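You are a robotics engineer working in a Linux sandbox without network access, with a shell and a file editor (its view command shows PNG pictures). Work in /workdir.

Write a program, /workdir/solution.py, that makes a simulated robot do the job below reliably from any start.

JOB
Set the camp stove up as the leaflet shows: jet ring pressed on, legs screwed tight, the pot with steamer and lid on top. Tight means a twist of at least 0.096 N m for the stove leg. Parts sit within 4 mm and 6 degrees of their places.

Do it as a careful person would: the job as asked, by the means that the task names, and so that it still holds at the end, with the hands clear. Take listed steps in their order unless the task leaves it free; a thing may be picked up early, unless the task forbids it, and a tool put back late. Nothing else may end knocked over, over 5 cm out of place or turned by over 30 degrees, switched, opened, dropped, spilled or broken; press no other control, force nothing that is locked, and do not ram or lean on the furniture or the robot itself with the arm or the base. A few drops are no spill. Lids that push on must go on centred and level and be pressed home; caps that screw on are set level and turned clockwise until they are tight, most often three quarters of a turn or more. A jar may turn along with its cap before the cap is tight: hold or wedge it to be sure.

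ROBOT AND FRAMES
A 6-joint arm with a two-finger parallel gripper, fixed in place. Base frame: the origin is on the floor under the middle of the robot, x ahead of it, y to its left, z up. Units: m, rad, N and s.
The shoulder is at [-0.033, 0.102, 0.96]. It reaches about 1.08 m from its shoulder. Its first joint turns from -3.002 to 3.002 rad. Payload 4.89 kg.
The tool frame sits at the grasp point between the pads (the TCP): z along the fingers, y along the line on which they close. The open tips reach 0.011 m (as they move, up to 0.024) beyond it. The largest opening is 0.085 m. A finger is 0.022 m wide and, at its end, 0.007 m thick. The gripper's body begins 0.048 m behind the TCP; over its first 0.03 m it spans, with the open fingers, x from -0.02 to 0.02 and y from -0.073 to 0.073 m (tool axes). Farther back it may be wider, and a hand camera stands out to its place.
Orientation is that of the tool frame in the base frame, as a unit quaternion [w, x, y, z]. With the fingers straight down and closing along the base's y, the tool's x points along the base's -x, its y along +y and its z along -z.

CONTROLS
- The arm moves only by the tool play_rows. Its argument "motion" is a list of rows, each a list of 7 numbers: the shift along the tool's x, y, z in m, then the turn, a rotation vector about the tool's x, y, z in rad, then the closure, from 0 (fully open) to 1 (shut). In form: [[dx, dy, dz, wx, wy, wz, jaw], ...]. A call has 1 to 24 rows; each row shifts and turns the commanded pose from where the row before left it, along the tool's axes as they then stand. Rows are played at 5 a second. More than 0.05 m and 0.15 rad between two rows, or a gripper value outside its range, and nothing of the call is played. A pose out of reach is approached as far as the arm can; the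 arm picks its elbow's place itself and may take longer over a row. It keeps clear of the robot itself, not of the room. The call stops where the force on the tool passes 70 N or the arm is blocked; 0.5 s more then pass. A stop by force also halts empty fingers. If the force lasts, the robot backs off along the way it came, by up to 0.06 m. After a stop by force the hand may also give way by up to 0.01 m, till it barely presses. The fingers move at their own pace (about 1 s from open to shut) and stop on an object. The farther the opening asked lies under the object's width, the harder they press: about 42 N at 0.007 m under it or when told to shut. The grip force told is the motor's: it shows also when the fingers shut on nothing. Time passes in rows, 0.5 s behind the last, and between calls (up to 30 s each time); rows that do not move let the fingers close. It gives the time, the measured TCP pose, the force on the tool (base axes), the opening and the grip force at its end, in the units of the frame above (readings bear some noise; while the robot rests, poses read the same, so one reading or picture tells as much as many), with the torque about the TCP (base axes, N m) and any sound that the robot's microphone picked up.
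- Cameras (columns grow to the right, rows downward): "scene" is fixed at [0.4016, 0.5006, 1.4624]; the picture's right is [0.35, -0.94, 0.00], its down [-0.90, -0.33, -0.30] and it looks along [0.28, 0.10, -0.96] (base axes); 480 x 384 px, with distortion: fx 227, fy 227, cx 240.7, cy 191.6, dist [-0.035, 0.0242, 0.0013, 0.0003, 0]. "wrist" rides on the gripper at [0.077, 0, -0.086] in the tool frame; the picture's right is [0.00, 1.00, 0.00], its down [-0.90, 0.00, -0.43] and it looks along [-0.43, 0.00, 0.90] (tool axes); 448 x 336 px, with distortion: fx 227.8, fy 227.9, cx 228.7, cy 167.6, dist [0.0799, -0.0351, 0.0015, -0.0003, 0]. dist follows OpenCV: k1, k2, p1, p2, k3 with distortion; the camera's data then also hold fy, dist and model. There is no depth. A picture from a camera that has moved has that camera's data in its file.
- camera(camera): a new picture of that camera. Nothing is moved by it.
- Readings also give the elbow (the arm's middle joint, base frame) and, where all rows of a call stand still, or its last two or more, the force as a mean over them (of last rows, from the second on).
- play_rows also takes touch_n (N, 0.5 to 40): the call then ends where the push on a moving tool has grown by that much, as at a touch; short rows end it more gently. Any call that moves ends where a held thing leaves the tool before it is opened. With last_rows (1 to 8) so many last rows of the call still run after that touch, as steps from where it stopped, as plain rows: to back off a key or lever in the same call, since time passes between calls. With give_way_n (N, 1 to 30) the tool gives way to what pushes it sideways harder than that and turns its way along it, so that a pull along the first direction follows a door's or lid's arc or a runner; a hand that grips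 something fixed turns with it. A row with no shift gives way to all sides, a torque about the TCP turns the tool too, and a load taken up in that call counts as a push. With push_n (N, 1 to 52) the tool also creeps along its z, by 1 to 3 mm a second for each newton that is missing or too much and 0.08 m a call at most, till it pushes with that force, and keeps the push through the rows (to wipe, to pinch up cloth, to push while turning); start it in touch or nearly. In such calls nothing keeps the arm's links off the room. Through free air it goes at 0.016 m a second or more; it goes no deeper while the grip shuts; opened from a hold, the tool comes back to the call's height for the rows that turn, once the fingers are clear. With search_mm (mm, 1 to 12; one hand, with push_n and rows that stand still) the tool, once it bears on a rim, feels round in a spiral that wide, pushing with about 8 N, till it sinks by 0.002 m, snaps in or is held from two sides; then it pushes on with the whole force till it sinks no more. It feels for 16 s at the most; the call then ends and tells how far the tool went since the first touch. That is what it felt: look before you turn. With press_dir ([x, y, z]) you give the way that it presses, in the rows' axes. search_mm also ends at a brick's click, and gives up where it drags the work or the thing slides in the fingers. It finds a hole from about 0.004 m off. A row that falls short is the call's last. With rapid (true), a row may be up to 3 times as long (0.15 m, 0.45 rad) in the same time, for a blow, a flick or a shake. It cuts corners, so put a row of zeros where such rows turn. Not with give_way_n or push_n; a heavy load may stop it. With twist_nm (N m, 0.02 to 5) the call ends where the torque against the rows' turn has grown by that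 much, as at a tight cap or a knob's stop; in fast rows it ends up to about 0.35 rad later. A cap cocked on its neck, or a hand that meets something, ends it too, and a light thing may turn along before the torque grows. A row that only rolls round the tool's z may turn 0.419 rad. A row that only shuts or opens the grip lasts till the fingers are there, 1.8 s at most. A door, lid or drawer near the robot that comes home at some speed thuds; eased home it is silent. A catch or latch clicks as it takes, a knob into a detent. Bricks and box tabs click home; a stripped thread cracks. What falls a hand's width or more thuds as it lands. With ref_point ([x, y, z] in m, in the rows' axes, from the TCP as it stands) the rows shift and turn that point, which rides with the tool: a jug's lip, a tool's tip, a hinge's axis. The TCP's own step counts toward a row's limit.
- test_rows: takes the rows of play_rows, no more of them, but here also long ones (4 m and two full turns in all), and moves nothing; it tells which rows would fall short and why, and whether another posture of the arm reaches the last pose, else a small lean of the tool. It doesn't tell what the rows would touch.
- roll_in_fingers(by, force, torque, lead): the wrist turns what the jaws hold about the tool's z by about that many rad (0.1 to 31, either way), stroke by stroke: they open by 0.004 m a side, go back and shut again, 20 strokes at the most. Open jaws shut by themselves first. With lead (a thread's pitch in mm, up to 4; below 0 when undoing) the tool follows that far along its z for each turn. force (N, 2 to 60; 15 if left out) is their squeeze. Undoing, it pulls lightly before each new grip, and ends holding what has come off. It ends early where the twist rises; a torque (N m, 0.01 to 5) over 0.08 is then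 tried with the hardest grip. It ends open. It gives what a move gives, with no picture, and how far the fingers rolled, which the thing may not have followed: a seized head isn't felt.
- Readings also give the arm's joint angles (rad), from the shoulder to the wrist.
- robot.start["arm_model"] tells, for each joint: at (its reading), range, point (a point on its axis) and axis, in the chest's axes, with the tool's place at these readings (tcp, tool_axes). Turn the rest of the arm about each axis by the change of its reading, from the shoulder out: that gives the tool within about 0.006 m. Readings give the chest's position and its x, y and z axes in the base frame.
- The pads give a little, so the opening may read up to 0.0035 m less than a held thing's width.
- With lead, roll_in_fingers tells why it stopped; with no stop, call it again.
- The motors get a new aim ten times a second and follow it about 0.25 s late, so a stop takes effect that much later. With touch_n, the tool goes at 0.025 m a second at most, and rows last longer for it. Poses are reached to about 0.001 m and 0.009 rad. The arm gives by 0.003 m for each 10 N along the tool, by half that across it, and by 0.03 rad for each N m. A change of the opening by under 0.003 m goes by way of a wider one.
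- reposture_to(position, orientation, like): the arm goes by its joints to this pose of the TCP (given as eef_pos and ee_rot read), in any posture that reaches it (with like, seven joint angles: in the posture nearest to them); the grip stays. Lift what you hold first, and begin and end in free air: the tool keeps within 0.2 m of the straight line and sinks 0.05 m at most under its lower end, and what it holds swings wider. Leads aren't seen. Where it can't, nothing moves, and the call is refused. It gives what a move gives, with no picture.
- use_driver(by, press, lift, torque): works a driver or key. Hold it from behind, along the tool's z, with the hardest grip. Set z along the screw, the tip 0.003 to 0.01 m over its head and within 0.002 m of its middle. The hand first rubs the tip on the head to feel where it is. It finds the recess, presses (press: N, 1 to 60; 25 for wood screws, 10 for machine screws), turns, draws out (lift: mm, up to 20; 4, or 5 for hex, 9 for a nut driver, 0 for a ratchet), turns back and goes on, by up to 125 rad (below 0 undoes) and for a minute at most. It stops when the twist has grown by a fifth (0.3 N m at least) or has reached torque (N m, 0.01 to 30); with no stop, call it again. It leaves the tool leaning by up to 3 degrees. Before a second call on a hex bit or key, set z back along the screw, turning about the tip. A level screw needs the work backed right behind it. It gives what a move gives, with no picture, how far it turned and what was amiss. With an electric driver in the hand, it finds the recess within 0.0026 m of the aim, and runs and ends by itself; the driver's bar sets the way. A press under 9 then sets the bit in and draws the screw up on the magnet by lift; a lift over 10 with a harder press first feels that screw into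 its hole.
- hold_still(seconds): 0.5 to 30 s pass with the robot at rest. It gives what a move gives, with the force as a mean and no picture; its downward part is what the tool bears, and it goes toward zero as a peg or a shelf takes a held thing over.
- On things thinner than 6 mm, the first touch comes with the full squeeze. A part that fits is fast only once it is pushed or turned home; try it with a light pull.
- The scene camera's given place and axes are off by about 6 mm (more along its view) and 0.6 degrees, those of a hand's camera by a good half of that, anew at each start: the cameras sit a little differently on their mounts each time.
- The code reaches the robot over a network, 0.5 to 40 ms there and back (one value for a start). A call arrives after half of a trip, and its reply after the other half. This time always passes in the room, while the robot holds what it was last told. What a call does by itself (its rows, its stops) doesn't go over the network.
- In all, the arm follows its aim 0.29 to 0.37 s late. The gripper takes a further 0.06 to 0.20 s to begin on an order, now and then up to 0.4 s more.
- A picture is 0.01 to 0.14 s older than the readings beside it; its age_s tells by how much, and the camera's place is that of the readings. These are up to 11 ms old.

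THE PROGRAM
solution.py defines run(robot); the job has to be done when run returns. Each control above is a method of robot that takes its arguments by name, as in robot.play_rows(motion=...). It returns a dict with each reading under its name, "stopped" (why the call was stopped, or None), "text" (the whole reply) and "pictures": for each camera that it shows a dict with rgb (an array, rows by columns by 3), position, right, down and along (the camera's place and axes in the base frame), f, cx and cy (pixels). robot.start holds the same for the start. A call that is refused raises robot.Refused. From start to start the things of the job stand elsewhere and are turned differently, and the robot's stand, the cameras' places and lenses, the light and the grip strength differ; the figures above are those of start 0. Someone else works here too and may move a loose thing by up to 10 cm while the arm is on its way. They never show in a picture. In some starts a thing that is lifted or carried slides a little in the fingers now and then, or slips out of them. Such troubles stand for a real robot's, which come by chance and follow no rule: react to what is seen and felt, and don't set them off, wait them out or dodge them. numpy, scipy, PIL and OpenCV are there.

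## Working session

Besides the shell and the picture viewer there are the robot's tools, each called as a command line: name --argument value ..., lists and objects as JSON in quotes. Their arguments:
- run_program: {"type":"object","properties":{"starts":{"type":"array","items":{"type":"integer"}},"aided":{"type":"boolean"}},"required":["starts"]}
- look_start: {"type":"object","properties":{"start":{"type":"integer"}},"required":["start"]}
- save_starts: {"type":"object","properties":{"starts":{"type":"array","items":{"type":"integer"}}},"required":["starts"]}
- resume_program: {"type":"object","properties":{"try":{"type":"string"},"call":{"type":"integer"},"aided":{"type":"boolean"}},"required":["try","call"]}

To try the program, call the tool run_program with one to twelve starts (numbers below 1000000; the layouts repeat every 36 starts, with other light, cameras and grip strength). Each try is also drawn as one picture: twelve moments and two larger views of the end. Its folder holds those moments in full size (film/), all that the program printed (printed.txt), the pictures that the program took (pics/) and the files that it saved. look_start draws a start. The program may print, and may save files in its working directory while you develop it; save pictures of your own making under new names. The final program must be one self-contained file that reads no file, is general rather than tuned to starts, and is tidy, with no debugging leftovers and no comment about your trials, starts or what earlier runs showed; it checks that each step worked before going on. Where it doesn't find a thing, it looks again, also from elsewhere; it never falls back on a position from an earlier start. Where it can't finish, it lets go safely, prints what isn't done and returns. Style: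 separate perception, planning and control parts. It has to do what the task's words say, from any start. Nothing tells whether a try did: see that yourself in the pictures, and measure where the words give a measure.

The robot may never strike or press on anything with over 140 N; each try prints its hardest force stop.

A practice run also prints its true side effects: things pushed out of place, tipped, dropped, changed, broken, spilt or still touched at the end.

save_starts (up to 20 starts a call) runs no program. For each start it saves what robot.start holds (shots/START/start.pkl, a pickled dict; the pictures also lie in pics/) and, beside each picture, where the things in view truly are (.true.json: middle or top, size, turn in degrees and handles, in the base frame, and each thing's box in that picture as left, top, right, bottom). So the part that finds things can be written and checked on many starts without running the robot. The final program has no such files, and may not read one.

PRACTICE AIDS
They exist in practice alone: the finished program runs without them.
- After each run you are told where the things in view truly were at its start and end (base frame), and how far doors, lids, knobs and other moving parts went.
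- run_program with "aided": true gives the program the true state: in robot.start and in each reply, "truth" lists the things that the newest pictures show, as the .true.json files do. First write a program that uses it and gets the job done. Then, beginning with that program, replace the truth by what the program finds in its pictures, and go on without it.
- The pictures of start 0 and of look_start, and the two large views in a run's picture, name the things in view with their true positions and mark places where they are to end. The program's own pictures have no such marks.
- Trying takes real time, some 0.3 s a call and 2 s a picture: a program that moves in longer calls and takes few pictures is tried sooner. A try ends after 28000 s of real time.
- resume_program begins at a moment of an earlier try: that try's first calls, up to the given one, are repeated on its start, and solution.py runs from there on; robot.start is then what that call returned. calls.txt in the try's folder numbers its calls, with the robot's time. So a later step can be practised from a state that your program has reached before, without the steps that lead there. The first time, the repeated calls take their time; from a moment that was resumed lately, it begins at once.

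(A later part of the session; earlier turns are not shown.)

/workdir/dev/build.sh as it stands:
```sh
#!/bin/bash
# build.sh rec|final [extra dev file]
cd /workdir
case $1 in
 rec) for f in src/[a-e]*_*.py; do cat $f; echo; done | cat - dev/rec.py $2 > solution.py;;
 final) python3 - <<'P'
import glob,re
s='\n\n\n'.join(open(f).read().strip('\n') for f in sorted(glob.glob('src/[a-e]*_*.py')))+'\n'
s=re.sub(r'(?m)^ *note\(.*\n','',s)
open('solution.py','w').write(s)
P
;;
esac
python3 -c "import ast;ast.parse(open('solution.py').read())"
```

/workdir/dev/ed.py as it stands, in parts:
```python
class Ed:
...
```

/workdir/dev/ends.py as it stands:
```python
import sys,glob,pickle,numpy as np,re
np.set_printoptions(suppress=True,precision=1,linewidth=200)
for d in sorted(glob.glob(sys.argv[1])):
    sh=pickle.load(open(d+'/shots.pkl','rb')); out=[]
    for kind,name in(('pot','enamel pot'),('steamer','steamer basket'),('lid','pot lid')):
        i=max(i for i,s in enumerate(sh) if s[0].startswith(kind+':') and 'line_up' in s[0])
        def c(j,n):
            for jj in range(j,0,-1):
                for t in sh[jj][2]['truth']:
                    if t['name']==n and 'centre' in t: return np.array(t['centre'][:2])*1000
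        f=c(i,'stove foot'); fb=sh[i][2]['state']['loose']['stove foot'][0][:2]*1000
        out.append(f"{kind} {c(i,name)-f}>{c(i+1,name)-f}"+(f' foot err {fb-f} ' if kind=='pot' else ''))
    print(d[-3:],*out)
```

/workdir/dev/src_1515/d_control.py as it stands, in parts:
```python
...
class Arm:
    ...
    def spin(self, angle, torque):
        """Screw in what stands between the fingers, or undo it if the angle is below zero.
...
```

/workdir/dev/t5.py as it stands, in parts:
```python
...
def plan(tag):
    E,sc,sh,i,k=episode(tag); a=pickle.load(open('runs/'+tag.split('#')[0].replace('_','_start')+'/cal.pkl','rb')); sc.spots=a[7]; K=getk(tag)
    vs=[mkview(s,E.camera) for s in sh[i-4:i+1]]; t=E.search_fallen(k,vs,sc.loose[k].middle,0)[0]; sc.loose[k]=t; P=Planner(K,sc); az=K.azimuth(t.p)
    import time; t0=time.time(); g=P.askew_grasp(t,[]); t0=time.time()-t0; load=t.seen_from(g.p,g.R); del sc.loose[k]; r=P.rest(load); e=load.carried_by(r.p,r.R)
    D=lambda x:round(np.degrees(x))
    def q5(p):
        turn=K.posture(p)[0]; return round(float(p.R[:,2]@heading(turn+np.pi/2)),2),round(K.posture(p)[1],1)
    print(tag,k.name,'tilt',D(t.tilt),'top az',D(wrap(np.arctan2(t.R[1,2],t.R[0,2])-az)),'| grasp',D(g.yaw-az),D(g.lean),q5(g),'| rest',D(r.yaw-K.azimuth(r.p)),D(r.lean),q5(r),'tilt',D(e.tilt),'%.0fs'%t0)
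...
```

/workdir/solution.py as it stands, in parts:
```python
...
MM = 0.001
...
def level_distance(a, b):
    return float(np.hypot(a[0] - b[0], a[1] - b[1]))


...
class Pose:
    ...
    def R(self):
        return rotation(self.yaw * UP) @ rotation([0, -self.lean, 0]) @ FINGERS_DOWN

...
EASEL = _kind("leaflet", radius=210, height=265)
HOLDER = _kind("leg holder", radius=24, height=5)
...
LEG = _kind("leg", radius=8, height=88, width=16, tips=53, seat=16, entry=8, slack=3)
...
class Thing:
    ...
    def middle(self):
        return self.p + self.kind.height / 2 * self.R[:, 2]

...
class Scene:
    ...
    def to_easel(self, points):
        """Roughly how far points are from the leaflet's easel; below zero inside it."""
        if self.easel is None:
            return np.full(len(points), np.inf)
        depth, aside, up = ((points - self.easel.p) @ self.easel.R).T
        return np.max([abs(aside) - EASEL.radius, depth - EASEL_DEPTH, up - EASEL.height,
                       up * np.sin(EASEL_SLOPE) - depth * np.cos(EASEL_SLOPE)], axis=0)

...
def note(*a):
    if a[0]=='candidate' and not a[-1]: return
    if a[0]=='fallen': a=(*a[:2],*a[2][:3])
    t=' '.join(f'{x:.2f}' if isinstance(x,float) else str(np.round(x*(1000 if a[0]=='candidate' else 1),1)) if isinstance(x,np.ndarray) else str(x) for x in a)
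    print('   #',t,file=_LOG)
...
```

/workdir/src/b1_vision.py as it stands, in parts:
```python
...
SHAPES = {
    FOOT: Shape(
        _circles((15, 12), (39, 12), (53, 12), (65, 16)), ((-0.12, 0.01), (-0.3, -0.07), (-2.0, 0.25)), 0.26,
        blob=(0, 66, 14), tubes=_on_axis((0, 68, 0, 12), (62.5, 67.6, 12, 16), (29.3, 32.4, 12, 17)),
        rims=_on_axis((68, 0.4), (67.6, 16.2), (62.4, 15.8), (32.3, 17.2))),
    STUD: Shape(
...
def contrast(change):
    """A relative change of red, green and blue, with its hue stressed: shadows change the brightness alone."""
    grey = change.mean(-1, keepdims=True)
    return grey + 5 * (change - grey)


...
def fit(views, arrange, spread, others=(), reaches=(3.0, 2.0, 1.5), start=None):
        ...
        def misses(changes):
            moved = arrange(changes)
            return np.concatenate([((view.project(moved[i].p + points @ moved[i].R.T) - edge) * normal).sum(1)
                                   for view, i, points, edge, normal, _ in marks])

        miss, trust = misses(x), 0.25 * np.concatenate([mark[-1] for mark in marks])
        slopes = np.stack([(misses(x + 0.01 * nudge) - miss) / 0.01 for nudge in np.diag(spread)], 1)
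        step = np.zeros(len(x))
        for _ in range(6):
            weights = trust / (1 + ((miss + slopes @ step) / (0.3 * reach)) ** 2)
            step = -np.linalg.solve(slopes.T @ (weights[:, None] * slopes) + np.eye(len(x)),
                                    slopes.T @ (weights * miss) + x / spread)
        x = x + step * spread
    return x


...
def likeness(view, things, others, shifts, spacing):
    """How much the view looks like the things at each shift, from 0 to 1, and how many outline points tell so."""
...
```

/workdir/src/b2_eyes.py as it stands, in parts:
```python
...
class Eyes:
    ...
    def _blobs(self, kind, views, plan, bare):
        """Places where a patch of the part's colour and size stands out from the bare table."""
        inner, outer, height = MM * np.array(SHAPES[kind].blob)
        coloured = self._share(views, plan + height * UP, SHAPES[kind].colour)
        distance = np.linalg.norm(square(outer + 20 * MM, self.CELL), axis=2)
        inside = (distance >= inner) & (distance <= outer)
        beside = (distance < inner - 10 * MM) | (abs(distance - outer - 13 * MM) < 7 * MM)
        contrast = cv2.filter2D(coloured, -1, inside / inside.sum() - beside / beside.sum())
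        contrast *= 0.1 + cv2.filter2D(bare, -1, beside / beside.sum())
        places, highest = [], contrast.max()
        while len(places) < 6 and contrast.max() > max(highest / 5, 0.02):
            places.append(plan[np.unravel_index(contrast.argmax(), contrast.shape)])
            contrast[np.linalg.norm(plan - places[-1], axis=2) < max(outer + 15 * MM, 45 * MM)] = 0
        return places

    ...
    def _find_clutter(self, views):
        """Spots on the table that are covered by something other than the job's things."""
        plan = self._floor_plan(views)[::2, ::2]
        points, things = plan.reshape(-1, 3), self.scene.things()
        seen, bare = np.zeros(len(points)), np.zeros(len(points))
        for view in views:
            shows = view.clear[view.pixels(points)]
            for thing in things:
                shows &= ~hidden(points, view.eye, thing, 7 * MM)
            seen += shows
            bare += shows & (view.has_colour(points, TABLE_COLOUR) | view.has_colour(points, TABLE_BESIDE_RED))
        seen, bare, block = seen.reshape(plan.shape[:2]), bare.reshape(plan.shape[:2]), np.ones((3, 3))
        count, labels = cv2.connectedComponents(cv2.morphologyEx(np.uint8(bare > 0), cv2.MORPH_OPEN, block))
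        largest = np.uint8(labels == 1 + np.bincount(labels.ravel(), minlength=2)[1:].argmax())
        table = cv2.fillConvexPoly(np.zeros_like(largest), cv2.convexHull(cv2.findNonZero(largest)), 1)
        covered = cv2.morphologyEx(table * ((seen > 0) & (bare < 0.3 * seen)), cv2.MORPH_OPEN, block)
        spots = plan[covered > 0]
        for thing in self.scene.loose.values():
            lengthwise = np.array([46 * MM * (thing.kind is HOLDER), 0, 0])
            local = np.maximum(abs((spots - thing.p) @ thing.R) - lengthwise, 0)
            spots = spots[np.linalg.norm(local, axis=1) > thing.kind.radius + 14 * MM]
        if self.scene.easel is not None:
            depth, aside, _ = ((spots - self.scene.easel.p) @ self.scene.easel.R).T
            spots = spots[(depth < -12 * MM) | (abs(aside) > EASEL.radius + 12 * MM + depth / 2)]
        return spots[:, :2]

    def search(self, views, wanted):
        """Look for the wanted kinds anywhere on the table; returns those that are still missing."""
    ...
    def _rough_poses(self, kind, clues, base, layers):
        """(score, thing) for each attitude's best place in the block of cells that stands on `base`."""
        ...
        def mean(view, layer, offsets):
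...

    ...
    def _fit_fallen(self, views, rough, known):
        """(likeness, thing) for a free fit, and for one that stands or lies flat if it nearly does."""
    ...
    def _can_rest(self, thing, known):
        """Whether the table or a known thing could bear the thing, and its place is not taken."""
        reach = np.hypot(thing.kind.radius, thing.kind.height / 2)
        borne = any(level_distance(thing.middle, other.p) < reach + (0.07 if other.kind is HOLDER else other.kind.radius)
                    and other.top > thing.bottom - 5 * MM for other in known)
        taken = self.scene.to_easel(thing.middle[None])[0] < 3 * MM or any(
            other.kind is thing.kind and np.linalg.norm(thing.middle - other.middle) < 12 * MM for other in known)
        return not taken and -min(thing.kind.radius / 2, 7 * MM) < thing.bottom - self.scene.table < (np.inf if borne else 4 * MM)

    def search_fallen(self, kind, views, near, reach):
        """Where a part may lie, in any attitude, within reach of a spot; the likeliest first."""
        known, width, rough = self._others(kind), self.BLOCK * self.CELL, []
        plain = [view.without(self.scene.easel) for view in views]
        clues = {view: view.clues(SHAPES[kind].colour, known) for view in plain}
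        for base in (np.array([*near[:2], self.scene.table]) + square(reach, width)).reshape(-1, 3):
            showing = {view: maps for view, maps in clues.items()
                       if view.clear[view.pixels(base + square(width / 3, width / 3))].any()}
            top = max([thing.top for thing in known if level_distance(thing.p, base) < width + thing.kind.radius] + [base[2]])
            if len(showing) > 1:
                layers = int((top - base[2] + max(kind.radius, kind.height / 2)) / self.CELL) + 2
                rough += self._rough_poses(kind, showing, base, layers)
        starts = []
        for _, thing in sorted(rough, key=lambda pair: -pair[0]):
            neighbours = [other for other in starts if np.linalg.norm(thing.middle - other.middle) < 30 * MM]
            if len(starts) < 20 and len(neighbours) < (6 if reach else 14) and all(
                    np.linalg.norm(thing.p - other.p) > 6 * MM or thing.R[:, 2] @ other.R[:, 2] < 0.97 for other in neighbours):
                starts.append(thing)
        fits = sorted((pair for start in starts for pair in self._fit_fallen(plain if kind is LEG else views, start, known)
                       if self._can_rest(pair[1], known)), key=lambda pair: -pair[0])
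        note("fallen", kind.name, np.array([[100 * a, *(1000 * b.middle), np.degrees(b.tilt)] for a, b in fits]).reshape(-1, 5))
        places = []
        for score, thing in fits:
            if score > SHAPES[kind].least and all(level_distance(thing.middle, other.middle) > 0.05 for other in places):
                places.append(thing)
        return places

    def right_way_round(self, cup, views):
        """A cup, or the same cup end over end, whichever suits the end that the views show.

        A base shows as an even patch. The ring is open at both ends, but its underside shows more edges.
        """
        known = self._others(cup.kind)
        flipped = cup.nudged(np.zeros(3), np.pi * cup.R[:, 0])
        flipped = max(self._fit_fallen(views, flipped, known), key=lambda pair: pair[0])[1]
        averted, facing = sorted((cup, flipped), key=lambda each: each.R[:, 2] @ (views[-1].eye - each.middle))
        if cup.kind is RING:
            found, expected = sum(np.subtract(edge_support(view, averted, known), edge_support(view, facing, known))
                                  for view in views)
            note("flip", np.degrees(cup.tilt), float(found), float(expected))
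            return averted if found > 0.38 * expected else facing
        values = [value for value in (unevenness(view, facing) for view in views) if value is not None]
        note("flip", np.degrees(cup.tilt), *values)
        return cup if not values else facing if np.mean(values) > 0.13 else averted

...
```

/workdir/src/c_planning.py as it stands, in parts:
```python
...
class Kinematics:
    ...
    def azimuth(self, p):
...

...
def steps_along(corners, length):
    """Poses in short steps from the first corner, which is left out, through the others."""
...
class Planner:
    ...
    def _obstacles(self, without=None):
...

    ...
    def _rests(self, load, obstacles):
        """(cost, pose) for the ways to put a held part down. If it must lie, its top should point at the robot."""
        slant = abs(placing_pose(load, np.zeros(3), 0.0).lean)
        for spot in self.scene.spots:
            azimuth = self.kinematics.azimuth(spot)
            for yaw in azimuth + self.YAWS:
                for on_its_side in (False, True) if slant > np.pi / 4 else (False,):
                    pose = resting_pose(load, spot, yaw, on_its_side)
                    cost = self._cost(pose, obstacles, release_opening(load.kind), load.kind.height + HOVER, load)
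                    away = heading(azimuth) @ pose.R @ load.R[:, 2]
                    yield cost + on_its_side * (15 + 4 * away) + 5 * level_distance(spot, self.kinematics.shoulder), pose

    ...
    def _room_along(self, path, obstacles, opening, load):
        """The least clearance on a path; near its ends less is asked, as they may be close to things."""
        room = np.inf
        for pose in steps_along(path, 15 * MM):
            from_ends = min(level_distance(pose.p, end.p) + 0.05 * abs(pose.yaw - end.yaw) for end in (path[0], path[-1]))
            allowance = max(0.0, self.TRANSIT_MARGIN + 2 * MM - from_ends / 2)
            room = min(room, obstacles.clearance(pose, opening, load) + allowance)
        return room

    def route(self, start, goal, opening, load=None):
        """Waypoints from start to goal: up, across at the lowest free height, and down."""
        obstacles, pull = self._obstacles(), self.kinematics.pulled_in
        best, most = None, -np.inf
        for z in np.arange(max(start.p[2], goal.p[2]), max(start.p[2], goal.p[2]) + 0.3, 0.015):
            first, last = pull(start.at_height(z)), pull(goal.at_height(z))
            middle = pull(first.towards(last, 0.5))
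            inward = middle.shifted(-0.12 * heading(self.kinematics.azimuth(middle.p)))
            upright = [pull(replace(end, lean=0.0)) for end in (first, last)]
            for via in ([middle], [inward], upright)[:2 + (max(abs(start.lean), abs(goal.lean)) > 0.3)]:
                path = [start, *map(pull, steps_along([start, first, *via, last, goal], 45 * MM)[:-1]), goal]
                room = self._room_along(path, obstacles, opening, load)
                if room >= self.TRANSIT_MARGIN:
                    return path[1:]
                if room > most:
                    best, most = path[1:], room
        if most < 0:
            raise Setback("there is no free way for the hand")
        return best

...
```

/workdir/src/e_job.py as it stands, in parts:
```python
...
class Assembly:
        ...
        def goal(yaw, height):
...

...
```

```bash
cd /workdir; for s in 138 139 140 141; do echo $s; grep -E 'unscrew|# found leg' runs/026_start$s/log.txt | sed -E "s/.*take\/unscrew //; s/\{'by.*0.3\} //; s/F \[.*\] T//; s/'fingers rolled': //; s/'strokes': //; s/ +/ /g" | cut -c1-130 | head -${N:-11}; done; python3 dev/ends.py 'runs/026*'; grep -c 'insert/centre' runs/026*/log.txt
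```

```text
138
 # found leg [572.4 403.2 795.4] 0.00
0 [571.9 403.2 831.6] q6 -2.641 0.0 w 24.9 {-15.533, 6}
0 [573.8 403. 834.2] q6 -2.639 -0.01 w 24.9 {-15.708, 6}
0 [573.8 403.8 839.6] q6 -2.695 0.0 w 15.8 it has come off its thread and is still held {-9.425, 6}
1 [573.8 403.8 839.6] q6 -2.695 0.01 w 15.8 
139
 # found leg [618.3 679.9 787.1] 0.00
 # found leg [693.4 453.8 794.6] 0.00
0 [693.7 454.3 830. ] q6 -2.697 -0.02 w 24.9 {-14.835, 6}
0 [692.8 453.7 833. ] q6 -2.69 0.0 w 25.2 {-12.566, 5}
0 [692.6 455.9 834.1] q6 -1.873 0.02 w 24.9 {-11.764, 6}
0 [694.9 454. 836.1] q6 -2.562 0.0 w 24.9 {-13.265, 5}
 # found leg [694. 453.4 798.6] 0.00
0 [694.1 453.9 837.8] q6 -2.608 0.02 w 16.1 it has come off its thread and is still held {-8.727, 4}
1 [694.1 453.9 837.7] q6 -2.608 0.02 w 16.1 
140
 # found leg [544.8 355.2 794.3] 0.00
0 [544.8 355.9 831.5] q6 -2.667 -0.04 w 24.7 {-17.104, 6}
0 [544.1 355.8 834.3] q6 -0.97 0.01 w 24.7 {-14.032, 7}
0 [544.4 356. 835.3] q6 -2.428 -0.01 w 24.7 it turns too hard, or the strokes slip, at about 0.19 N m {-10.472, 8}
0 [541.5 356. 838.2] q6 -0.586 0.0 w 24.7 {-10.734, 8}
 # found leg [542.9 355. 799.2] 0.00
0 [542.8 355.8 835.1] q6 -1.353 -0.03 w 24.8 {-9.774, 10}
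0 [543.2 355.6 837. ] q6 -2.567 0.0 w 24.8 {-13.788, 5}
0 [543.1 356. 838. ] q6 -2.56 -0.02 w 24.8 {-12.566, 5}
0 [543.1 355.6 839.3] q6 -0.89 0.0 w 24.8 {-10.891, 8}
 # found leg [543.4 355.1 798.8] 0.00
141
 # found leg [619.9 543.8 793.7] 0.00
0 [620.2 543.7 829.5] q6 -2.705 0.0 w 25.0 {-15.359, 6}
0 [620.3 543.9 831.9] q6 -2.702 0.01 w 25.0 {-15.708, 6}
0 [619. 544.5 832.7] q6 -0.024 0.01 w 25.0 it turns too hard, or the strokes slip, at about 0.27 N m {-3.159, 4}
0 [618.7 544.2 833.3] q6 0.166 -0.01 w 25.0 it turns too hard, or the strokes slip, at about 0.25 N m {-2.635, 4}
 # found leg [618.6 544.7 798.7] 1.06
0 [619.2 544.3 831.6] q6 0.059 0.0 w 24.6 it turns too hard, or the strokes slip, at about 0.25 N m {-2.478, 4}
0 [619. 545.2 833.8] q6 -0.763 0.0 w 24.6 it turns too hard, or the strokes slip, at about 0.26 N m {-9.826, 6}
0 [618.5 544.8 833.5] q6 0.009 0.03 w 24.6 it turns too hard, or the strokes slip, at about 0.26 N m {-1.937, 4}
0 [618.5 544.4 834.6] q6 -0.372 0.01 w 24.6 it turns too hard, or the strokes slip, at about 0.26 N m {-3.089, 4}
 # found leg [618.5 545.3 798.6] 0.59
138 pot [1. 0.]>[1. 0.] foot err [0.4 0.7]  steamer [2. 0.]>[1. 0.] lid [2. 1.]>[1. 1.]
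139 pot [0. 1.]>[1. 0.] foot err [ 0.6 -0.2]  steamer [1. 1.]>[1. 0.] lid [0. 1.]>[0. 1.]
140 pot [-1.  0.]>[-1.  0.] foot err [-1.2 -0.4]  steamer [-2.  0.]>[ 0. -1.] lid [-1. -1.]>[ 0. -1.]
141 pot [1. 0.]>[1. 0.] foot err [0.6 0.2]  steamer [1. 0.]>[ 1. -1.] lid [1. 0.]>[1. 0.]
runs/026_start138/log.txt:4
runs/026_start139/log.txt:0
runs/026_start140/log.txt:0
runs/026_start141/log.txt:0
```

```bash
cd /workdir; cat runs/024*/log.txt runs/026*/log.txt | grep -o "[a-z ]* [a-z_/]* [0-9]* .*'heard': '[^']*'" | sed -E "s/^ *([a-z ]*) ([a-z_\/]*) [0-9]+ .*'heard': /\1 \2 /" | sort | uniq -c | sort -rn | head -20; python3 - <<'P'
import glob,re,numpy as np
pk=[];mn=[]
for d in glob.glob('/workdir/runs/024*')+glob.glob('/workdir/runs/026*'):
    T=[]
    for l in open(d+'/log.txt'):
        m=re.search(r'screw_tight 1 .* T (\S+) w (\S+)',l)
        if m and float(m.group(2))<20: T.append(float(m.group(1)))
        elif T: pk.append(max(T)); mn.append((np.mean(T[-5:]),len(T)-1)); T=[]
print(len(pk),np.percentile(pk,[0,10,50,100]),np.percentile([m[0] for m in mn],[0,10,50,100]).round(3),np.bincount([m[1] for m in mn]))
P
sed -i 's/        for _ in range(4):\n            self.arm.spin(-31/X/' src/e_job.py; dev/build.sh final; awk 'length>120{print FILENAME": "FNR": "$0}' src/*.py
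```

```text
     16 jet ring fit_part/insert 'snap'
      1 trivet fit_part/insert/line_up/travel 'thud'
      1 lid fit_part/insert/line_up/travel 'thud'
52 [0.15 0.17 0.2  0.3 ] [0.112 0.122 0.153 0.236] [ 0  0  0  0  0  0 52]
src/b1_vision.py: 157:         least, *ends = (np.linalg.norm(across + share[:, None] * ray[:, :2], axis=1) for share in (nearest, first, last))
src/b1_vision.py: 299:             face = [(0.7 * z, y, z) for y in np.linspace(-1, 1, 9) * EASEL.radius for z in np.linspace(0, EASEL.height, 9)]
src/b2_eyes.py: 229:         size, rim = np.array([self.BLOCK, self.BLOCK, layers]), int(np.hypot(kind.radius, kind.height / 2) / self.CELL) + 2
src/b2_eyes.py: 262:             found, seen = np.array([likeness(view, [thing], known, np.zeros((1, 3)), 2 * MM) for view in views])[..., 0].T
src/b2_eyes.py: 278:         borne = any(level_distance(thing.middle, other.p) < reach + (0.07 if other.kind is HOLDER else other.kind.radius)
src/b2_eyes.py: 282:         return not taken and -min(thing.kind.radius / 2, 7 * MM) < thing.bottom - self.scene.table < (np.inf if borne else 4 * MM)
src/b2_eyes.py: 292:             top = max([thing.top for thing in known if level_distance(thing.p, base) < width + thing.kind.radius] + [base[2]])
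src/b2_eyes.py: 300:                     np.linalg.norm(thing.p - other.p) > 6 * MM or thing.R[:, 2] @ other.R[:, 2] < 0.97 for other in neighbours):
src/b2_eyes.py: 302:         fits = sorted((pair for start in starts for pair in self._fit_fallen(plain if kind is LEG else views, start, known)
src/b2_eyes.py: 304:         note("fallen", kind.name, np.array([[100 * a, *(1000 * b.middle), np.degrees(b.tilt)] for a, b in fits]).reshape(-1, 5))
src/b2_eyes.py: 307:             if score > SHAPES[kind].least and all(level_distance(thing.middle, other.middle) > 0.05 for other in places):
src/c_planning.py: 309:                     yield cost + on_its_side * (15 + 4 * away) + 5 * level_distance(spot, self.kinematics.shoulder), pose
src/c_planning.py: 346:             from_ends = min(level_distance(pose.p, end.p) + 0.05 * abs(pose.yaw - end.yaw) for end in (path[0], path[-1]))
src/d_control.py: 48:         count = int(np.ceil(max(shift / step, (turn + askew) / (self.ROW_ROLL if only_rolls else self.ROW_TURN)) - 1e-6))
```

```bash
cd /workdir; cat > /tmp/e5.py <<'P'
exec(open('/workdir/dev/ed.py').read())
v=Ed('b1_vision.py')
v('''        least, *ends = (np.linalg.norm(across + share[:, None] * ray[:, :2], axis=1) for share in (nearest, first, last))
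''','''        least, *ends = np.linalg.norm(across + np.array([nearest, first, last])[..., None] * ray[:, :2], axis=2)
''')
v('''            face = [(0.7 * z, y, z) for y in np.linspace(-1, 1, 9) * EASEL.radius for z in np.linspace(0, EASEL.height, 9)]
''','''            face = [(0.7 * z, y, z) for y in np.linspace(-EASEL.radius, EASEL.radius, 9)
                    for z in np.linspace(0, EASEL.height, 9)]
''')
e=Ed('b2_eyes.py')
e('''        size, rim = np.array([self.BLOCK, self.BLOCK, layers]), int(np.hypot(kind.radius, kind.height / 2) / self.CELL) + 2
''','''        size = np.array([self.BLOCK, self.BLOCK, layers])
        rim = int(np.hypot(kind.radius, kind.height / 2) / self.CELL) + 2
''')
e('''            found, seen = np.array([likeness(view, [thing], known, np.zeros((1, 3)), 2 * MM) for view in views])[..., 0].T
''','''            found, seen = np.hstack([likeness(view, [thing], known, np.zeros((1, 3)), 2 * MM) for view in views])
''')
a=e.s.index("        reach = np.hypot(thing.kind.radius, thing.kind.height / 2)\n        borne"); b=e.s.index("    def search_fallen")
e(e.s[a:b],'''        reach, gap = np.hypot(thing.kind.radius, thing.kind.height / 2), thing.bottom - self.scene.table
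        borne = gap < 4 * MM or any(
            level_distance(thing.middle, other.p) < reach + (0.07 if other.kind is HOLDER else other.kind.radius)
            and other.top > thing.bottom - 5 * MM for other in known)
        taken = self.scene.to_easel(thing.middle[None])[0] < 3 * MM or any(
            other.kind is thing.kind and np.linalg.norm(thing.middle - other.middle) < 12 * MM for other in known)
        return borne and not taken and gap > -min(thing.kind.radius / 2, 7 * MM)

    @staticmethod
    def _varied(rough, per_place):
        """The best few of the rough poses, leaving out those that are much like better ones."""
        chosen = []
        for _, thing in sorted(rough, key=lambda pair: -pair[0]):
            neighbours = [other for other in chosen if np.linalg.norm(thing.middle - other.middle) < 30 * MM]
            new = all(np.linalg.norm(thing.p - other.p) > 6 * MM or thing.R[:, 2] @ other.R[:, 2] < 0.97
                      for other in neighbours)
            if new and len(chosen) < 20 and len(neighbours) < per_place:
                chosen.append(thing)
        return chosen

''')
a=e.s.index("            top = max([thing.top for thing in known if"); b=e.s.index("    def right_way_round")
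e(e.s[a:b],'''            tops = [thing.top for thing in known if level_distance(thing.p, base) < width + thing.kind.radius]
            if len(showing) > 1:
                highest = max([base[2], *tops]) + max(kind.radius, kind.height / 2)
                rough += self._rough_poses(kind, showing, base, int((highest - base[2]) / self.CELL) + 2)
        fits = [pair for start in self._varied(rough, 6 if reach else 14)
                for pair in self._fit_fallen(plain if kind is LEG else views, start, known)]
        fits = sorted((pair for pair in fits if self._can_rest(pair[1], known)), key=lambda pair: -pair[0])
        note("fallen", kind.name, np.array([[100 * a, *(1000 * b.middle), np.degrees(b.tilt)] for a, b in fits]).reshape(-1, 5))
        places = []
        for score, thing in fits:
            apart = all(level_distance(thing.middle, other.middle) > 0.05 for other in places)
            if apart and score > SHAPES[kind].least:
                places.append(thing)
        return places

''')
e('''        contrast = cv2.filter2D(coloured, -1, inside / inside.sum() - beside / beside.sum())
        contrast *= 0.1 + cv2.filter2D(bare, -1, beside / beside.sum())
        places, highest = [], contrast.max()
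        while len(places) < 6 and contrast.max() > max(highest / 5, 0.02):
            places.append(plan[np.unravel_index(contrast.argmax(), contrast.shape)])
            contrast[np.linalg''','''        score = cv2.filter2D(coloured, -1, inside / inside.sum() - beside / beside.sum())
        score *= 0.1 + cv2.filter2D(bare, -1, beside / beside.sum())
        places, highest = [], score.max()
        while len(places) < 6 and score.max() > max(highest / 5, 0.02):
            places.append(plan[np.unravel_index(score.argmax(), score.shape)])
            score[np.linalg''')
e("        count, labels = cv2.connectedComponents","        _, labels = cv2.connectedComponents")
c=Ed('c_planning.py')
c('''            azimuth = self.kinematics.azimuth(spot)
''','''            azimuth, distance = self.kinematics.azimuth(spot), level_distance(spot, self.kinematics.shoulder)
''')
c("5 * level_distance(spot, self.kinematics.shoulder), pose","5 * distance, pose")
c('''        room = np.inf
        for pose in steps_along(path, 15 * MM):
            from_ends = min(level_distance(pose.p, end.p) + 0.05 * abs(pose.yaw - end.yaw) for end in (path[0], path[-1]))
''','''        room, ends = np.inf, (path[0], path[-1])
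        for pose in steps_along(path, 15 * MM):
            from_ends = min(level_distance(pose.p, end.p) + 0.05 * abs(pose.yaw - end.yaw) for end in ends)
''')
c('''        """Waypoints from start to goal: up, across at the lowest free height, and down."""
        obstacles, pull = self._obstacles(), self.kinematics.pulled_in
''','''        """Waypoints from start to goal: up, across at the lowest free height, and down.

        The way across is straight, or bends towards the robot, or has a leaning hand turn while upright.
        """
        obstacles, pull = self._obstacles(), self.kinematics.pulled_in
        leaning = max(abs(start.lean), abs(goal.lean)) > 0.3
''')
c("for via in ([middle], [inward], upright)[:2 + (max(abs(start.lean), abs(goal.lean)) > 0.3)]:","for via in ([middle], [inward], upright) if leaning else ([middle], [inward]):")
d=Ed('d_control.py')
d('''        count = int(np.ceil(max(shift / step, (turn + askew) / (self.ROW_ROLL if only_rolls else self.ROW_TURN)) - 1e-6))
''','''        row_turn = self.ROW_ROLL if only_rolls else self.ROW_TURN
        count = int(np.ceil(max(shift / step, (turn + askew) / row_turn) - 1e-6))
''')
j=Ed('e_job.py')
j('''        for _ in range(4):
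            self.arm.spin(-31''','''        for _ in range(6):
            self.arm.spin(-31''')
P
python3 /tmp/e5.py; dev/build.sh final; awk 'length>120' solution.py | wc -l; cat > dev/unused.py <<'P'
import ast,re,collections,builtins
s=open('/workdir/solution.py').read(); t=ast.parse(s)
use=collections.Counter(n.id if isinstance(n,ast.Name) else n.attr for n in ast.walk(t) if isinstance(n,(ast.Name,ast.Attribute)) and isinstance(n.ctx,ast.Load))
defs={n.name for n in ast.walk(t) if isinstance(n,(ast.FunctionDef,ast.ClassDef))}|{n.id if isinstance(n,ast.Name) else n.attr for n in ast.walk(t) if isinstance(n,(ast.Name,ast.Attribute)) and isinstance(n.ctx,ast.Store)}|{a.asname or a.name for n in ast.walk(t) if isinstance(n,(ast.Import,ast.ImportFrom)) for a in n.names}|{n.arg for n in ast.walk(t) if isinstance(n,ast.arg)}
print('unused',sorted(d for d in defs if not use[d]))
print('undefined',{n.id for n in ast.walk(t) if isinstance(n,ast.Name)}-defs-set(dir(builtins))-{n.name for n in ast.walk(t) if isinstance(n,ast.ExceptHandler)})
for f in ast.walk(t):
    if isinstance(f,ast.FunctionDef):
        st={n.id for n in ast.walk(f) if isinstance(n,ast.Name) and isinstance(n.ctx,ast.Store)}|{a.arg for a in f.args.args}; ld={n.id for n in ast.walk(f) if isinstance(n,ast.Name) and isinstance(n.ctx,ast.Load)}
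        if st-ld-{'_','self'}: print(f.name,st-ld-{'_','self'})
P
python3 dev/unused.py; grep -n 'note\|open(' solution.py; timeout 500 python3 dev/t_ep.py '020_start11[78]' 2>&1 | cut -c1-120
```

```text
0
unused ['_', '__init__']
undefined set()
020_117#12 burner tilt 0 far 52/14 close 53/39
020_117#44 leg tilt 0 far 25/24 close 27/16
020_117#76 pot tilt 0 far 66/16 close 67/58
020_118#32 leg tilt 0 far 27/14 close 30/15
020_118#49 wind sh tilt 3 far 48/14 close 49/26
020_118#71 lid tilt 0 far 76/20 close 76/42
```

run_program --starts '[144,145,146,147,148,149,150,151,152,153,154,155]'

```text
start 144: the program ran to its end; ended at 762 s after 322 calls; force stops 0; side effects: none; picture: runs/027_start144/film.png
truly, at the start (base frame, m): stove foot middle [0.595, 0.602, 0.751], turned -53.0 degrees; brass burner middle [0.43, 0.572, 0.758], turned 69.0 degrees; wick tube middle [0.508, 0.453, 0.76], turned 3.0 degrees; wind shield middle [0.601, 0.389, 0.769], turned -47.0 degrees; trivet middle [0.412, 0.717, 0.745], turned -66.0 degrees; enamel pot middle [0.725, 0.499, 0.773], turned -80.0 degrees; steamer basket middle [0.827, 0.429, 0.76], turned -150.0 degrees; pot lid middle [0.747, 0.336, 0.753], turned 110.0 degrees; jet ring middle [0.306, 0.654, 0.75], turned -60.0 degrees; stove leg middle [0.509, 0.821, 0.789], turned -68.0 degrees; stove leg middle [0.527, 0.777, 0.789], turned -68.0 degrees; stove leg middle [0.545, 0.732, 0.789], turned -68.0 degrees; leg holder middle [0.527, 0.777, 0.748], turned -68.0 degrees
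truly, at the end (base frame, m): stove foot middle [0.594, 0.602, 0.751], turned -53.0 degrees; brass burner middle [0.594, 0.602, 0.77], turned 46.0 degrees; wind shield middle [0.595, 0.601, 0.781], turned -75.0 degrees; trivet middle [0.603, 0.608, 0.827], turned -53.0 degrees; enamel pot middle [0.596, 0.603, 0.865], turned -65.0 degrees; steamer basket middle [0.595, 0.602, 0.892], turned -131.0 degrees; pot lid middle [0.595, 0.602, 0.919], turned 132.0 degrees; jet ring middle [0.594, 0.602, 0.79], turned -81.0 degrees; stove leg middle [0.6, 0.557, 0.796], turned -83.0 degrees; stove leg middle [0.553, 0.619, 0.796], turned -135.0 degrees; leaflet middle [0.814, 0.766, 0.873], turned -43.0 degrees; leg holder middle [0.527, 0.777, 0.748], turned -68.0 degrees
The stove is set up.

start 145: the program ran to its end; ended at 716 s after 320 calls; force stops 0; side effects: none; picture: runs/027_start145/film.png
truly, at the start (base frame, m): stove foot middle [0.585, 0.457, 0.751], turned -45.0 degrees; brass burner middle [0.385, 0.475, 0.758], turned -56.0 degrees; wick tube middle [0.306, 0.449, 0.76], turned -69.0 degrees; wind shield middle [0.541, 0.214, 0.769], turned -167.0 degrees; trivet middle [0.262, 0.554, 0.745], turned 38.0 degrees; enamel pot middle [0.715, 0.302, 0.773], turned 33.0 degrees; steamer basket middle [0.878, 0.341, 0.76], turned -148.0 degrees; pot lid middle [0.682, 0.119, 0.753], turned -128.0 degrees; jet ring middle [0.48, 0.375, 0.75], turned -139.0 degrees; stove leg middle [0.436, 0.648, 0.789], turned -32.0 degrees; stove leg middle [0.477, 0.622, 0.789], turned -32.0 degrees; stove leg middle [0.518, 0.597, 0.789], turned -32.0 degrees; leg holder middle [0.477, 0.622, 0.748], turned -32.0 degrees; leaflet middle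 [0.696, 0.638, 0.873], turned -46.0 degrees
truly, at the end (base frame, m): stove foot middle [0.586, 0.458, 0.751], turned -46.0 degrees; wind shield middle [0.586, 0.459, 0.781], turned 173.0 degrees; trivet middle [0.594, 0.466, 0.827], turned -45.0 degrees; enamel pot middle [0.587, 0.458, 0.865], turned 49.0 degrees; steamer basket middle [0.588, 0.458, 0.892], turned -130.0 degrees; pot lid middle [0.588, 0.458, 0.919], turned -99.0 degrees; jet ring middle [0.585, 0.457, 0.79], turned -141.0 degrees; stove leg middle [0.597, 0.414, 0.796], turned 5.0 degrees; stove leg middle [0.542, 0.47, 0.796], turned -85.0 degrees; leaflet middle [0.696, 0.638, 0.873], turned -46.0 degrees; leg holder middle [0.477, 0.622, 0.748], turned -32.0 degrees
The stove is set up.

start 146: the program ran to its end; ended at 748 s after 335 calls; force stops 0; side effects: none; picture: runs/027_start146/film.png
truly, at the start (base frame, m): stove foot middle [0.699, 0.442, 0.751], turned -32.0 degrees; brass burner middle [0.665, 0.617, 0.758], turned 91.0 degrees; wick tube middle [0.372, 0.642, 0.76], turned 65.0 degrees; wind shield middle [0.648, 0.237, 0.769], turned -30.0 degrees; trivet middle [0.409, 0.518, 0.745], turned 93.0 degrees; enamel pot middle [0.82, 0.342, 0.773], turned 125.0 degrees; steamer basket middle [0.884, 0.225, 0.76], turned -126.0 degrees; pot lid middle [0.802, 0.152, 0.753], turned -140.0 degrees; jet ring middle [0.564, 0.372, 0.75], turned 164.0 degrees; stove leg middle [0.496, 0.632, 0.789], turned -51.0 degrees; stove leg middle [0.526, 0.595, 0.789], turned -51.0 degrees; stove leg middle [0.556, 0.557, 0.789], turned -51.0 degrees
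truly, at the end (base frame, m): stove foot middle [0.7, 0.442, 0.751], turned -32.0 degrees; brass burner middle [0.7, 0.441, 0.77], turned 96.0 degrees; wind shield middle [0.7, 0.442, 0.781], turned -24.0 degrees; trivet middle [0.688, 0.442, 0.827], turned 88.0 degrees; enamel pot middle [0.699, 0.443, 0.865], turned 136.0 degrees; steamer basket middle [0.699, 0.443, 0.892], turned -107.0 degrees; pot lid middle [0.7, 0.442, 0.919], turned -110.0 degrees; jet ring middle [0.7, 0.441, 0.79], turned 162.0 degrees; stove leg middle [0.655, 0.444, 0.796], turned -99.0 degrees; stove leg middle [0.721, 0.402, 0.796], turned 173.0 degrees; stove leg middle [0.724, 0.48, 0.796], turned -78.0 degrees; leaflet middle [0.869, 0.657, 0.873], turned -45.0 degrees; leg holder middle [0.526, 0.594, 0.748], turned -51.0 degrees
Setback: a move was stopped (stopped in row 1: the held thing left the tool; the commanded pose is now the measured one).
The stove is set up.

start 147: the program ran to its end; ended at 715 s after 316 calls; force stops 0; side effects: none; picture: runs/027_start147/film.png
truly, at the start (base frame, m): stove foot middle [0.565, 0.578, 0.751], turned -43.0 degrees; brass burner middle [0.429, 0.537, 0.758], turned -70.0 degrees; wick tube middle [0.492, 0.483, 0.76], turned 60.0 degrees; wind shield middle [0.602, 0.392, 0.769], turned -40.0 degrees; trivet middle [0.319, 0.715, 0.745], turned -9.0 degrees; enamel pot middle [0.696, 0.472, 0.773], turned -50.0 degrees; steamer basket middle [0.776, 0.36, 0.76], turned -167.0 degrees; pot lid middle [0.691, 0.255, 0.753], turned 16.0 degrees; jet ring middle [0.404, 0.633, 0.75], turned 141.0 degrees; stove leg middle [0.526, 0.802, 0.789], turned -54.0 degrees; stove leg middle [0.554, 0.763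, 0.789], turned -54.0 degrees; stove leg middle [0.583, 0.724, 0.789], turned -54.0 degrees
truly, at the end (base frame, m): stove foot middle [0.566, 0.578, 0.751], turned -45.0 degrees; wind shield middle [0.566, 0.579, 0.781], turned -61.0 degrees; trivet middle [0.575, 0.586, 0.827], turned -45.0 degrees; enamel pot middle [0.567, 0.579, 0.865], turned -38.0 degrees; steamer basket middle [0.567, 0.579, 0.892], turned -145.0 degrees; pot lid middle [0.568, 0.579, 0.919], turned 41.0 degrees; jet ring middle [0.567, 0.578, 0.79], turned 112.0 degrees; stove leg middle [0.578, 0.535, 0.796], turned -68.0 degrees; stove leg middle [0.523, 0.59, 0.796], turned -88.0 degrees; leaflet middle [0.763, 0.763, 0.873], turned -45.0 degrees; leg holder middle [0.554, 0.763, 0.748], turned -54.0 degrees
The stove is set up.

start 148: the program ran to its end; ended at 789 s after 350 calls; force stops 0; side effects: none; picture: runs/027_start148/film.png
truly, at the start (base frame, m): stove foot middle [0.666, 0.447, 0.751], turned -50.0 degrees; brass burner middle [0.703, 0.597, 0.758], turned 64.0 degrees; wick tube middle [0.577, 0.684, 0.76], turned -6.0 degrees; wind shield middle [0.723, 0.268, 0.769], turned -52.0 degrees; trivet middle [0.38, 0.594, 0.745], turned 85.0 degrees; enamel pot middle [0.862, 0.389, 0.773], turned -106.0 degrees; steamer basket middle [0.9, 0.252, 0.76], turned 158.0 degrees; pot lid middle [0.787, 0.128, 0.753], turned -13.0 degrees; jet ring middle [0.541, 0.396, 0.75], turned -143.0 degrees; stove leg middle [0.535, 0.62, 0.789], turned -42.0 degrees; stove leg middle [0.571, 0.588, 0.789], turned -42.0 degrees; stove leg middle [0.607, 0.556, 0.789], turned -42.0 degrees; leg holder middle [0.571, 0.588, 0.748], turned -42.0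 degrees
truly, at the end (base frame, m): stove foot middle [0.667, 0.448, 0.751], turned -50.0 degrees; wind shield middle [0.667, 0.449, 0.781], turned -64.0 degrees; trivet middle [0.657, 0.452, 0.827], turned 70.0 degrees; enamel pot middle [0.668, 0.45, 0.865], turned -96.0 degrees; steamer basket middle [0.667, 0.45, 0.892], turned -177.0 degrees; pot lid middle [0.668, 0.451, 0.919], turned 13.0 degrees; jet ring middle [0.667, 0.448, 0.79], turned -147.0 degrees; stove leg middle [0.625, 0.464, 0.796], turned -114.0 degrees; stove leg middle [0.702, 0.477, 0.796], turned -100.0 degrees; stove leg middle [0.675, 0.404, 0.796], turned 6.0 degrees; leg holder middle [0.571, 0.588, 0.748], turned -42.0 degrees; leaflet middle [0.869, 0.657, 0.873], turned -45.0 degrees
Setback: a move was stopped (stopped in row 7: the held thing left the tool; the commanded pose is now the measured one).
The stove is set up.

start 149: the program ran to its end; ended at 724 s after 310 calls; force stops 0; side effects: none; picture: runs/027_start149/film.png
truly, at the start (base frame, m): stove foot middle [0.574, 0.436, 0.751], turned -43.0 degrees; brass burner middle [0.503, 0.331, 0.758], turned -103.0 degrees; wick tube middle [0.365, 0.502, 0.76], turned -93.0 degrees; wind shield middle [0.591, 0.229, 0.769], turned -146.0 degrees; trivet middle [0.271, 0.561, 0.745], turned -117.0 degrees; enamel pot middle [0.719, 0.349, 0.773], turned 131.0 degrees; steamer basket middle [0.858, 0.299, 0.76], turned -48.0 degrees; pot lid middle [0.754, 0.178, 0.753], turned 160.0 degrees; jet ring middle [0.383, 0.392, 0.75], turned -132.0 degrees; stove leg middle [0.426, 0.6, 0.789], turned -53.0 degrees; stove leg middle [0.455, 0.562, 0.789], turned -53.0 degrees; stove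 leg middle [0.484, 0.524, 0.789], turned -53.0 degrees; leg holder middle [0.455, 0.562, 0.748], turned -53.0 degrees
truly, at the end (base frame, m): stove foot middle [0.574, 0.436, 0.751], turned -43.0 degrees; wind shield middle [0.575, 0.436, 0.781], turned -153.0 degrees; trivet middle [0.578, 0.425, 0.827], turned -163.0 degrees; enamel pot middle [0.574, 0.437, 0.865], turned 143.0 degrees; steamer basket middle [0.573, 0.437, 0.892], turned -28.0 degrees; pot lid middle [0.574, 0.438, 0.919], turned -175.0 degrees; jet ring middle [0.574, 0.436, 0.79], turned -142.0 degrees; stove leg middle [0.53, 0.446, 0.796], turned -112.0 degrees; stove leg middle [0.587, 0.393, 0.796], turned -26.0 degrees; leaflet middle [0.766, 0.598, 0.873], turned -49.0 degrees; leg holder middle [0.455, 0.562, 0.748], turned -53.0 degrees
The stove is set up.

start 150: the program ran to its end; ended at 725 s after 328 calls; force stops 0; side effects: none; picture: runs/027_start150/film.png
truly, at the start (base frame, m): stove foot middle [0.481, 0.534, 0.751], turned -132.0 degrees; brass burner middle [0.314, 0.488, 0.758], turned -38.0 degrees; wick tube middle [0.491, 0.751, 0.76], turned 58.0 degrees; wind shield middle [0.527, 0.364, 0.769], turned -45.0 degrees; trivet middle [0.244, 0.723, 0.745], turned 141.0 degrees; enamel pot middle [0.597, 0.609, 0.773], turned 136.0 degrees; steamer basket middle [0.773, 0.521, 0.76], turned 38.0 degrees; pot lid middle [0.627, 0.275, 0.753], turned -168.0 degrees; jet ring middle [0.339, 0.635, 0.75], turned 136.0 degrees; stove leg middle [0.357, 0.751, 0.789], turned -50.0 degrees; stove leg middle [0.388, 0.715, 0.789], turned -50.0 degrees; stove leg middle [0.419, 0.678, 0.789], turned -50.0 degrees; leg holder middle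 [0.388, 0.715, 0.748], turned -50.0 degrees
truly, at the end (base frame, m): stove foot middle [0.481, 0.533, 0.751], turned -132.0 degrees; wind shield middle [0.48, 0.534, 0.781], turned -36.0 degrees; trivet middle [0.471, 0.53, 0.827], turned 108.0 degrees; enamel pot middle [0.482, 0.534, 0.865], turned 139.0 degrees; steamer basket middle [0.482, 0.533, 0.892], turned 53.0 degrees; pot lid middle [0.483, 0.534, 0.919], turned -143.0 degrees; jet ring middle [0.481, 0.533, 0.79], turned 123.0 degrees; stove leg middle [0.438, 0.52, 0.796], turned -95.0 degrees; stove leg middle [0.514, 0.503, 0.796], turned -153.0 degrees; leg holder middle [0.388, 0.714, 0.748], turned -50.0 degrees; leaflet middle [0.632, 0.818, 0.873], turned -47.0 degrees
The stove is set up.

start 151: the program ran to its end; ended at 783 s after 344 calls; force stops 0; side effects: none; picture: runs/027_start151/film.png
truly, at the start (base frame, m): stove foot middle [0.636, 0.495, 0.751], turned -45.0 degrees; brass burner middle [0.508, 0.427, 0.758], turned -143.0 degrees; wick tube middle [0.713, 0.576, 0.76], turned 14.0 degrees; wind shield middle [0.607, 0.287, 0.769], turned -79.0 degrees; trivet middle [0.351, 0.603, 0.745], turned -91.0 degrees; enamel pot middle [0.734, 0.387, 0.773], turned 30.0 degrees; steamer basket middle [0.835, 0.437, 0.76], turned 50.0 degrees; pot lid middle [0.827, 0.238, 0.753], turned -32.0 degrees; jet ring middle [0.456, 0.513, 0.75], turned 41.0 degrees; stove leg middle [0.585, 0.724, 0.789], turned -50.0 degrees; stove leg middle [0.616, 0.687, 0.789], turned -50.0 degrees; stove leg middle [0.646, 0.65, 0.789], turned -50.0 degrees
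truly, at the end (base frame, m): stove foot middle [0.636, 0.495, 0.751], turned -45.0 degrees; brass burner middle [0.636, 0.495, 0.77], turned -146.0 degrees; wind shield middle [0.637, 0.496, 0.781], turned -91.0 degrees; trivet middle [0.64, 0.484, 0.827], turned -164.0 degrees; enamel pot middle [0.637, 0.496, 0.865], turned 41.0 degrees; steamer basket middle [0.637, 0.496, 0.892], turned 61.0 degrees; pot lid middle [0.638, 0.496, 0.919], turned -9.0 degrees; jet ring middle [0.636, 0.495, 0.79], turned 30.0 degrees; stove leg middle [0.593, 0.507, 0.796], turned -106.0 degrees; stove leg middle [0.648, 0.452, 0.796], turned -49.0 degrees; stove leg middle [0.668, 0.527, 0.796], turned -82.0 degrees; leaflet middle [0.814, 0.715, 0.873], turned -46.0 degrees; leg holder middle [0.615, 0.687, 0.748], turned -50.0 degrees
Setback: a move was stopped (stopped in row 8: the held thing left the tool; the commanded pose is now the measured one).
The stove is set up.

start 152: the program ran to its end; ended at 732 s after 318 calls; force stops 0; side effects: none; picture: runs/027_start152/film.png
truly, at the start (base frame, m): stove foot middle [0.411, 0.483, 0.751], turned 52.0 degrees; brass burner middle [0.284, 0.556, 0.758], turned -113.0 degrees; wick tube middle [0.32, 0.397, 0.76], turned -25.0 degrees; wind shield middle [0.486, 0.296, 0.769], turned -65.0 degrees; trivet middle [0.273, 0.728, 0.745], turned -48.0 degrees; enamel pot middle [0.64, 0.341, 0.773], turned 135.0 degrees; steamer basket middle [0.794, 0.37, 0.76], turned 54.0 degrees; pot lid middle [0.6, 0.175, 0.753], turned 149.0 degrees; jet ring middle [0.547, 0.565, 0.75], turned -136.0 degrees; stove leg middle [0.387, 0.717, 0.789], turned -53.0 degrees; stove leg middle [0.416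, 0.679, 0.789], turned -53.0 degrees; stove leg middle [0.444, 0.64, 0.789], turned -53.0 degrees
truly, at the end (base frame, m): stove foot middle [0.408, 0.477, 0.751], turned 51.0 degrees; wind shield middle [0.407, 0.477, 0.781], turned 10.0 degrees; trivet middle [0.419, 0.482, 0.827], turned -69.0 degrees; enamel pot middle [0.409, 0.477, 0.865], turned 155.0 degrees; steamer basket middle [0.41, 0.477, 0.892], turned 81.0 degrees; pot lid middle [0.41, 0.477, 0.919], turned -175.0 degrees; stove leg middle [0.401, 0.433, 0.796], turned -39.0 degrees; stove leg middle [0.373, 0.506, 0.796], turned -12.0 degrees; leg holder middle [0.416, 0.679, 0.748], turned -54.0 degrees; leaflet middle [0.692, 0.692, 0.873], turned -45.0 degrees
The stove is set up.

start 153: the program ran to its end; ended at 727 s after 314 calls; force stops 0; side effects: none; picture: runs/027_start153/film.png
truly, at the start (base frame, m): stove foot middle [0.479, 0.486, 0.751], turned 55.0 degrees; brass burner middle [0.345, 0.754, 0.758], turned -42.0 degrees; wick tube middle [0.306, 0.435, 0.76], turned -43.0 degrees; wind shield middle [0.527, 0.293, 0.769], turned -45.0 degrees; trivet middle [0.243, 0.632, 0.745], turned 78.0 degrees; enamel pot middle [0.611, 0.384, 0.773], turned 133.0 degrees; steamer basket middle [0.722, 0.284, 0.76], turned -71.0 degrees; pot lid middle [0.621, 0.202, 0.753], turned -35.0 degrees; jet ring middle [0.417, 0.363, 0.75], turned -137.0 degrees; stove leg middle [0.478, 0.686, 0.789], turned -47.0 degrees; stove leg middle [0.511, 0.651, 0.789], turned -47.0 degrees; stove leg middle [0.544, 0.616, 0.789], turned -47.0 degrees; leg holder middle [0.511, 0.651, 0.748], turned -47.0 degrees; leaflet middle [0.667, 0.696, 0.873], turned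 -44.0 degrees
truly, at the end (base frame, m): stove foot middle [0.479, 0.486, 0.751], turned 54.0 degrees; wind shield middle [0.478, 0.487, 0.781], turned -84.0 degrees; trivet middle [0.469, 0.493, 0.827], turned 54.0 degrees; enamel pot middle [0.479, 0.486, 0.865], turned 148.0 degrees; steamer basket middle [0.479, 0.487, 0.892], turned -49.0 degrees; pot lid middle [0.479, 0.487, 0.919], turned -7.0 degrees; jet ring middle [0.478, 0.485, 0.79], turned -120.0 degrees; stove leg middle [0.474, 0.441, 0.796], turned -29.0 degrees; stove leg middle [0.442, 0.512, 0.796], turned -154.0 degrees; leg holder middle [0.511, 0.651, 0.748], turned -47.0 degrees; leaflet middle [0.667, 0.696, 0.873], turned -44.0 degrees
The stove is set up.

start 154: the program ran to its end; ended at 804 s after 340 calls; force stops 0; side effects: none; picture: runs/027_start154/film.png
truly, at the start (base frame, m): stove foot middle [0.621, 0.543, 0.751], turned -155.0 degrees; brass burner middle [0.322, 0.599, 0.758], turned -142.0 degrees; wick tube middle [0.397, 0.377, 0.76], turned -54.0 degrees; wind shield middle [0.573, 0.321, 0.769], turned 77.0 degrees; trivet middle [0.412, 0.534, 0.745], turned 51.0 degrees; enamel pot middle [0.742, 0.407, 0.773], turned -28.0 degrees; steamer basket middle [0.777, 0.271, 0.76], turned -103.0 degrees; pot lid middle [0.652, 0.198, 0.753], turned 49.0 degrees; jet ring middle [0.252, 0.531, 0.75], turned 130.0 degrees; stove leg middle [0.415, 0.704, 0.789], turned -49.0 degrees; stove leg middle [0.446, 0.667, 0.789], turned -49.0 degrees; stove leg middle [0.478, 0.631, 0.789], turned -49.0 degrees; breakfast muesli pack middle [0.779, 0.119, 0.756], turned -47.0 degrees; snack peanut pack middle [0.839, 0.052, 0.752],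 turned -42.0 degrees
truly, at the end (base frame, m): stove foot middle [0.62, 0.532, 0.751], turned -157.0 degrees; brass burner middle [0.621, 0.531, 0.77], turned -152.0 degrees; wind shield middle [0.621, 0.532, 0.781], turned 69.0 degrees; trivet middle [0.609, 0.533, 0.827], turned 82.0 degrees; enamel pot middle [0.621, 0.532, 0.865], turned -15.0 degrees; steamer basket middle [0.62, 0.533, 0.892], turned -81.0 degrees; pot lid middle [0.621, 0.532, 0.919], turned 74.0 degrees; jet ring middle [0.621, 0.531, 0.79], turned 98.0 degrees; stove leg middle [0.575, 0.537, 0.796], turned -110.0 degrees; stove leg middle [0.638, 0.49, 0.796], turned -25.0 degrees; leaflet middle [0.756, 0.697, 0.873], turned -45.0 degrees; leg holder middle [0.446, 0.667, 0.748], turned -49.0 degrees
Setback: a move was stopped (stopped in row 8: the held thing left the tool; the commanded pose is now the measured one).
The stove is set up.

start 155: the program ran to its end; ended at 750 s after 340 calls; force stops 0; side effects: none; picture: runs/027_start155/film.png
truly, at the start (base frame, m): stove foot middle [0.625, 0.559, 0.751], turned 41.0 degrees; brass burner middle [0.476, 0.511, 0.758], turned -3.0 degrees; wick tube middle [0.294, 0.6, 0.76], turned -112.0 degrees; wind shield middle [0.618, 0.331, 0.769], turned 59.0 degrees; trivet middle [0.514, 0.732, 0.745], turned -5.0 degrees; enamel pot middle [0.766, 0.506, 0.773], turned -51.0 degrees; steamer basket middle [0.86, 0.418, 0.76], turned 61.0 degrees; pot lid middle [0.729, 0.209, 0.753], turned -38.0 degrees; jet ring middle [0.737, 0.393, 0.75], turned 85.0 degrees; stove leg middle [0.387, 0.669, 0.789], turned -37.0 degrees; stove leg middle [0.425, 0.64, 0.789], turned -37.0 degrees; stove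 leg middle [0.463, 0.61, 0.789], turned -37.0 degrees; breakfast muesli pack middle [0.815, 0.154, 0.756], turned -47.0 degrees; snack peanut pack middle [0.875, 0.087, 0.752], turned -42.0 degrees
truly, at the end (base frame, m): stove foot middle [0.626, 0.558, 0.751], turned 42.0 degrees; brass burner middle [0.625, 0.558, 0.77], turned 28.0 degrees; wind shield middle [0.624, 0.558, 0.781], turned 19.0 degrees; trivet middle [0.617, 0.567, 0.827], turned 42.0 degrees; enamel pot middle [0.624, 0.557, 0.865], turned -40.0 degrees; steamer basket middle [0.624, 0.556, 0.892], turned 79.0 degrees; pot lid middle [0.625, 0.556, 0.919], turned -12.0 degrees; jet ring middle [0.625, 0.558, 0.79], turned 100.0 degrees; stove leg middle [0.612, 0.515, 0.796], turned -43.0 degrees; stove leg middle [0.596, 0.591, 0.796], turned -4.0 degrees; leaflet middle [0.739, 0.78, 0.873], turned -44.0 degrees; leg holder middle [0.425, 0.639, 0.748], turned -37.0 degrees
The stove is set up.
```

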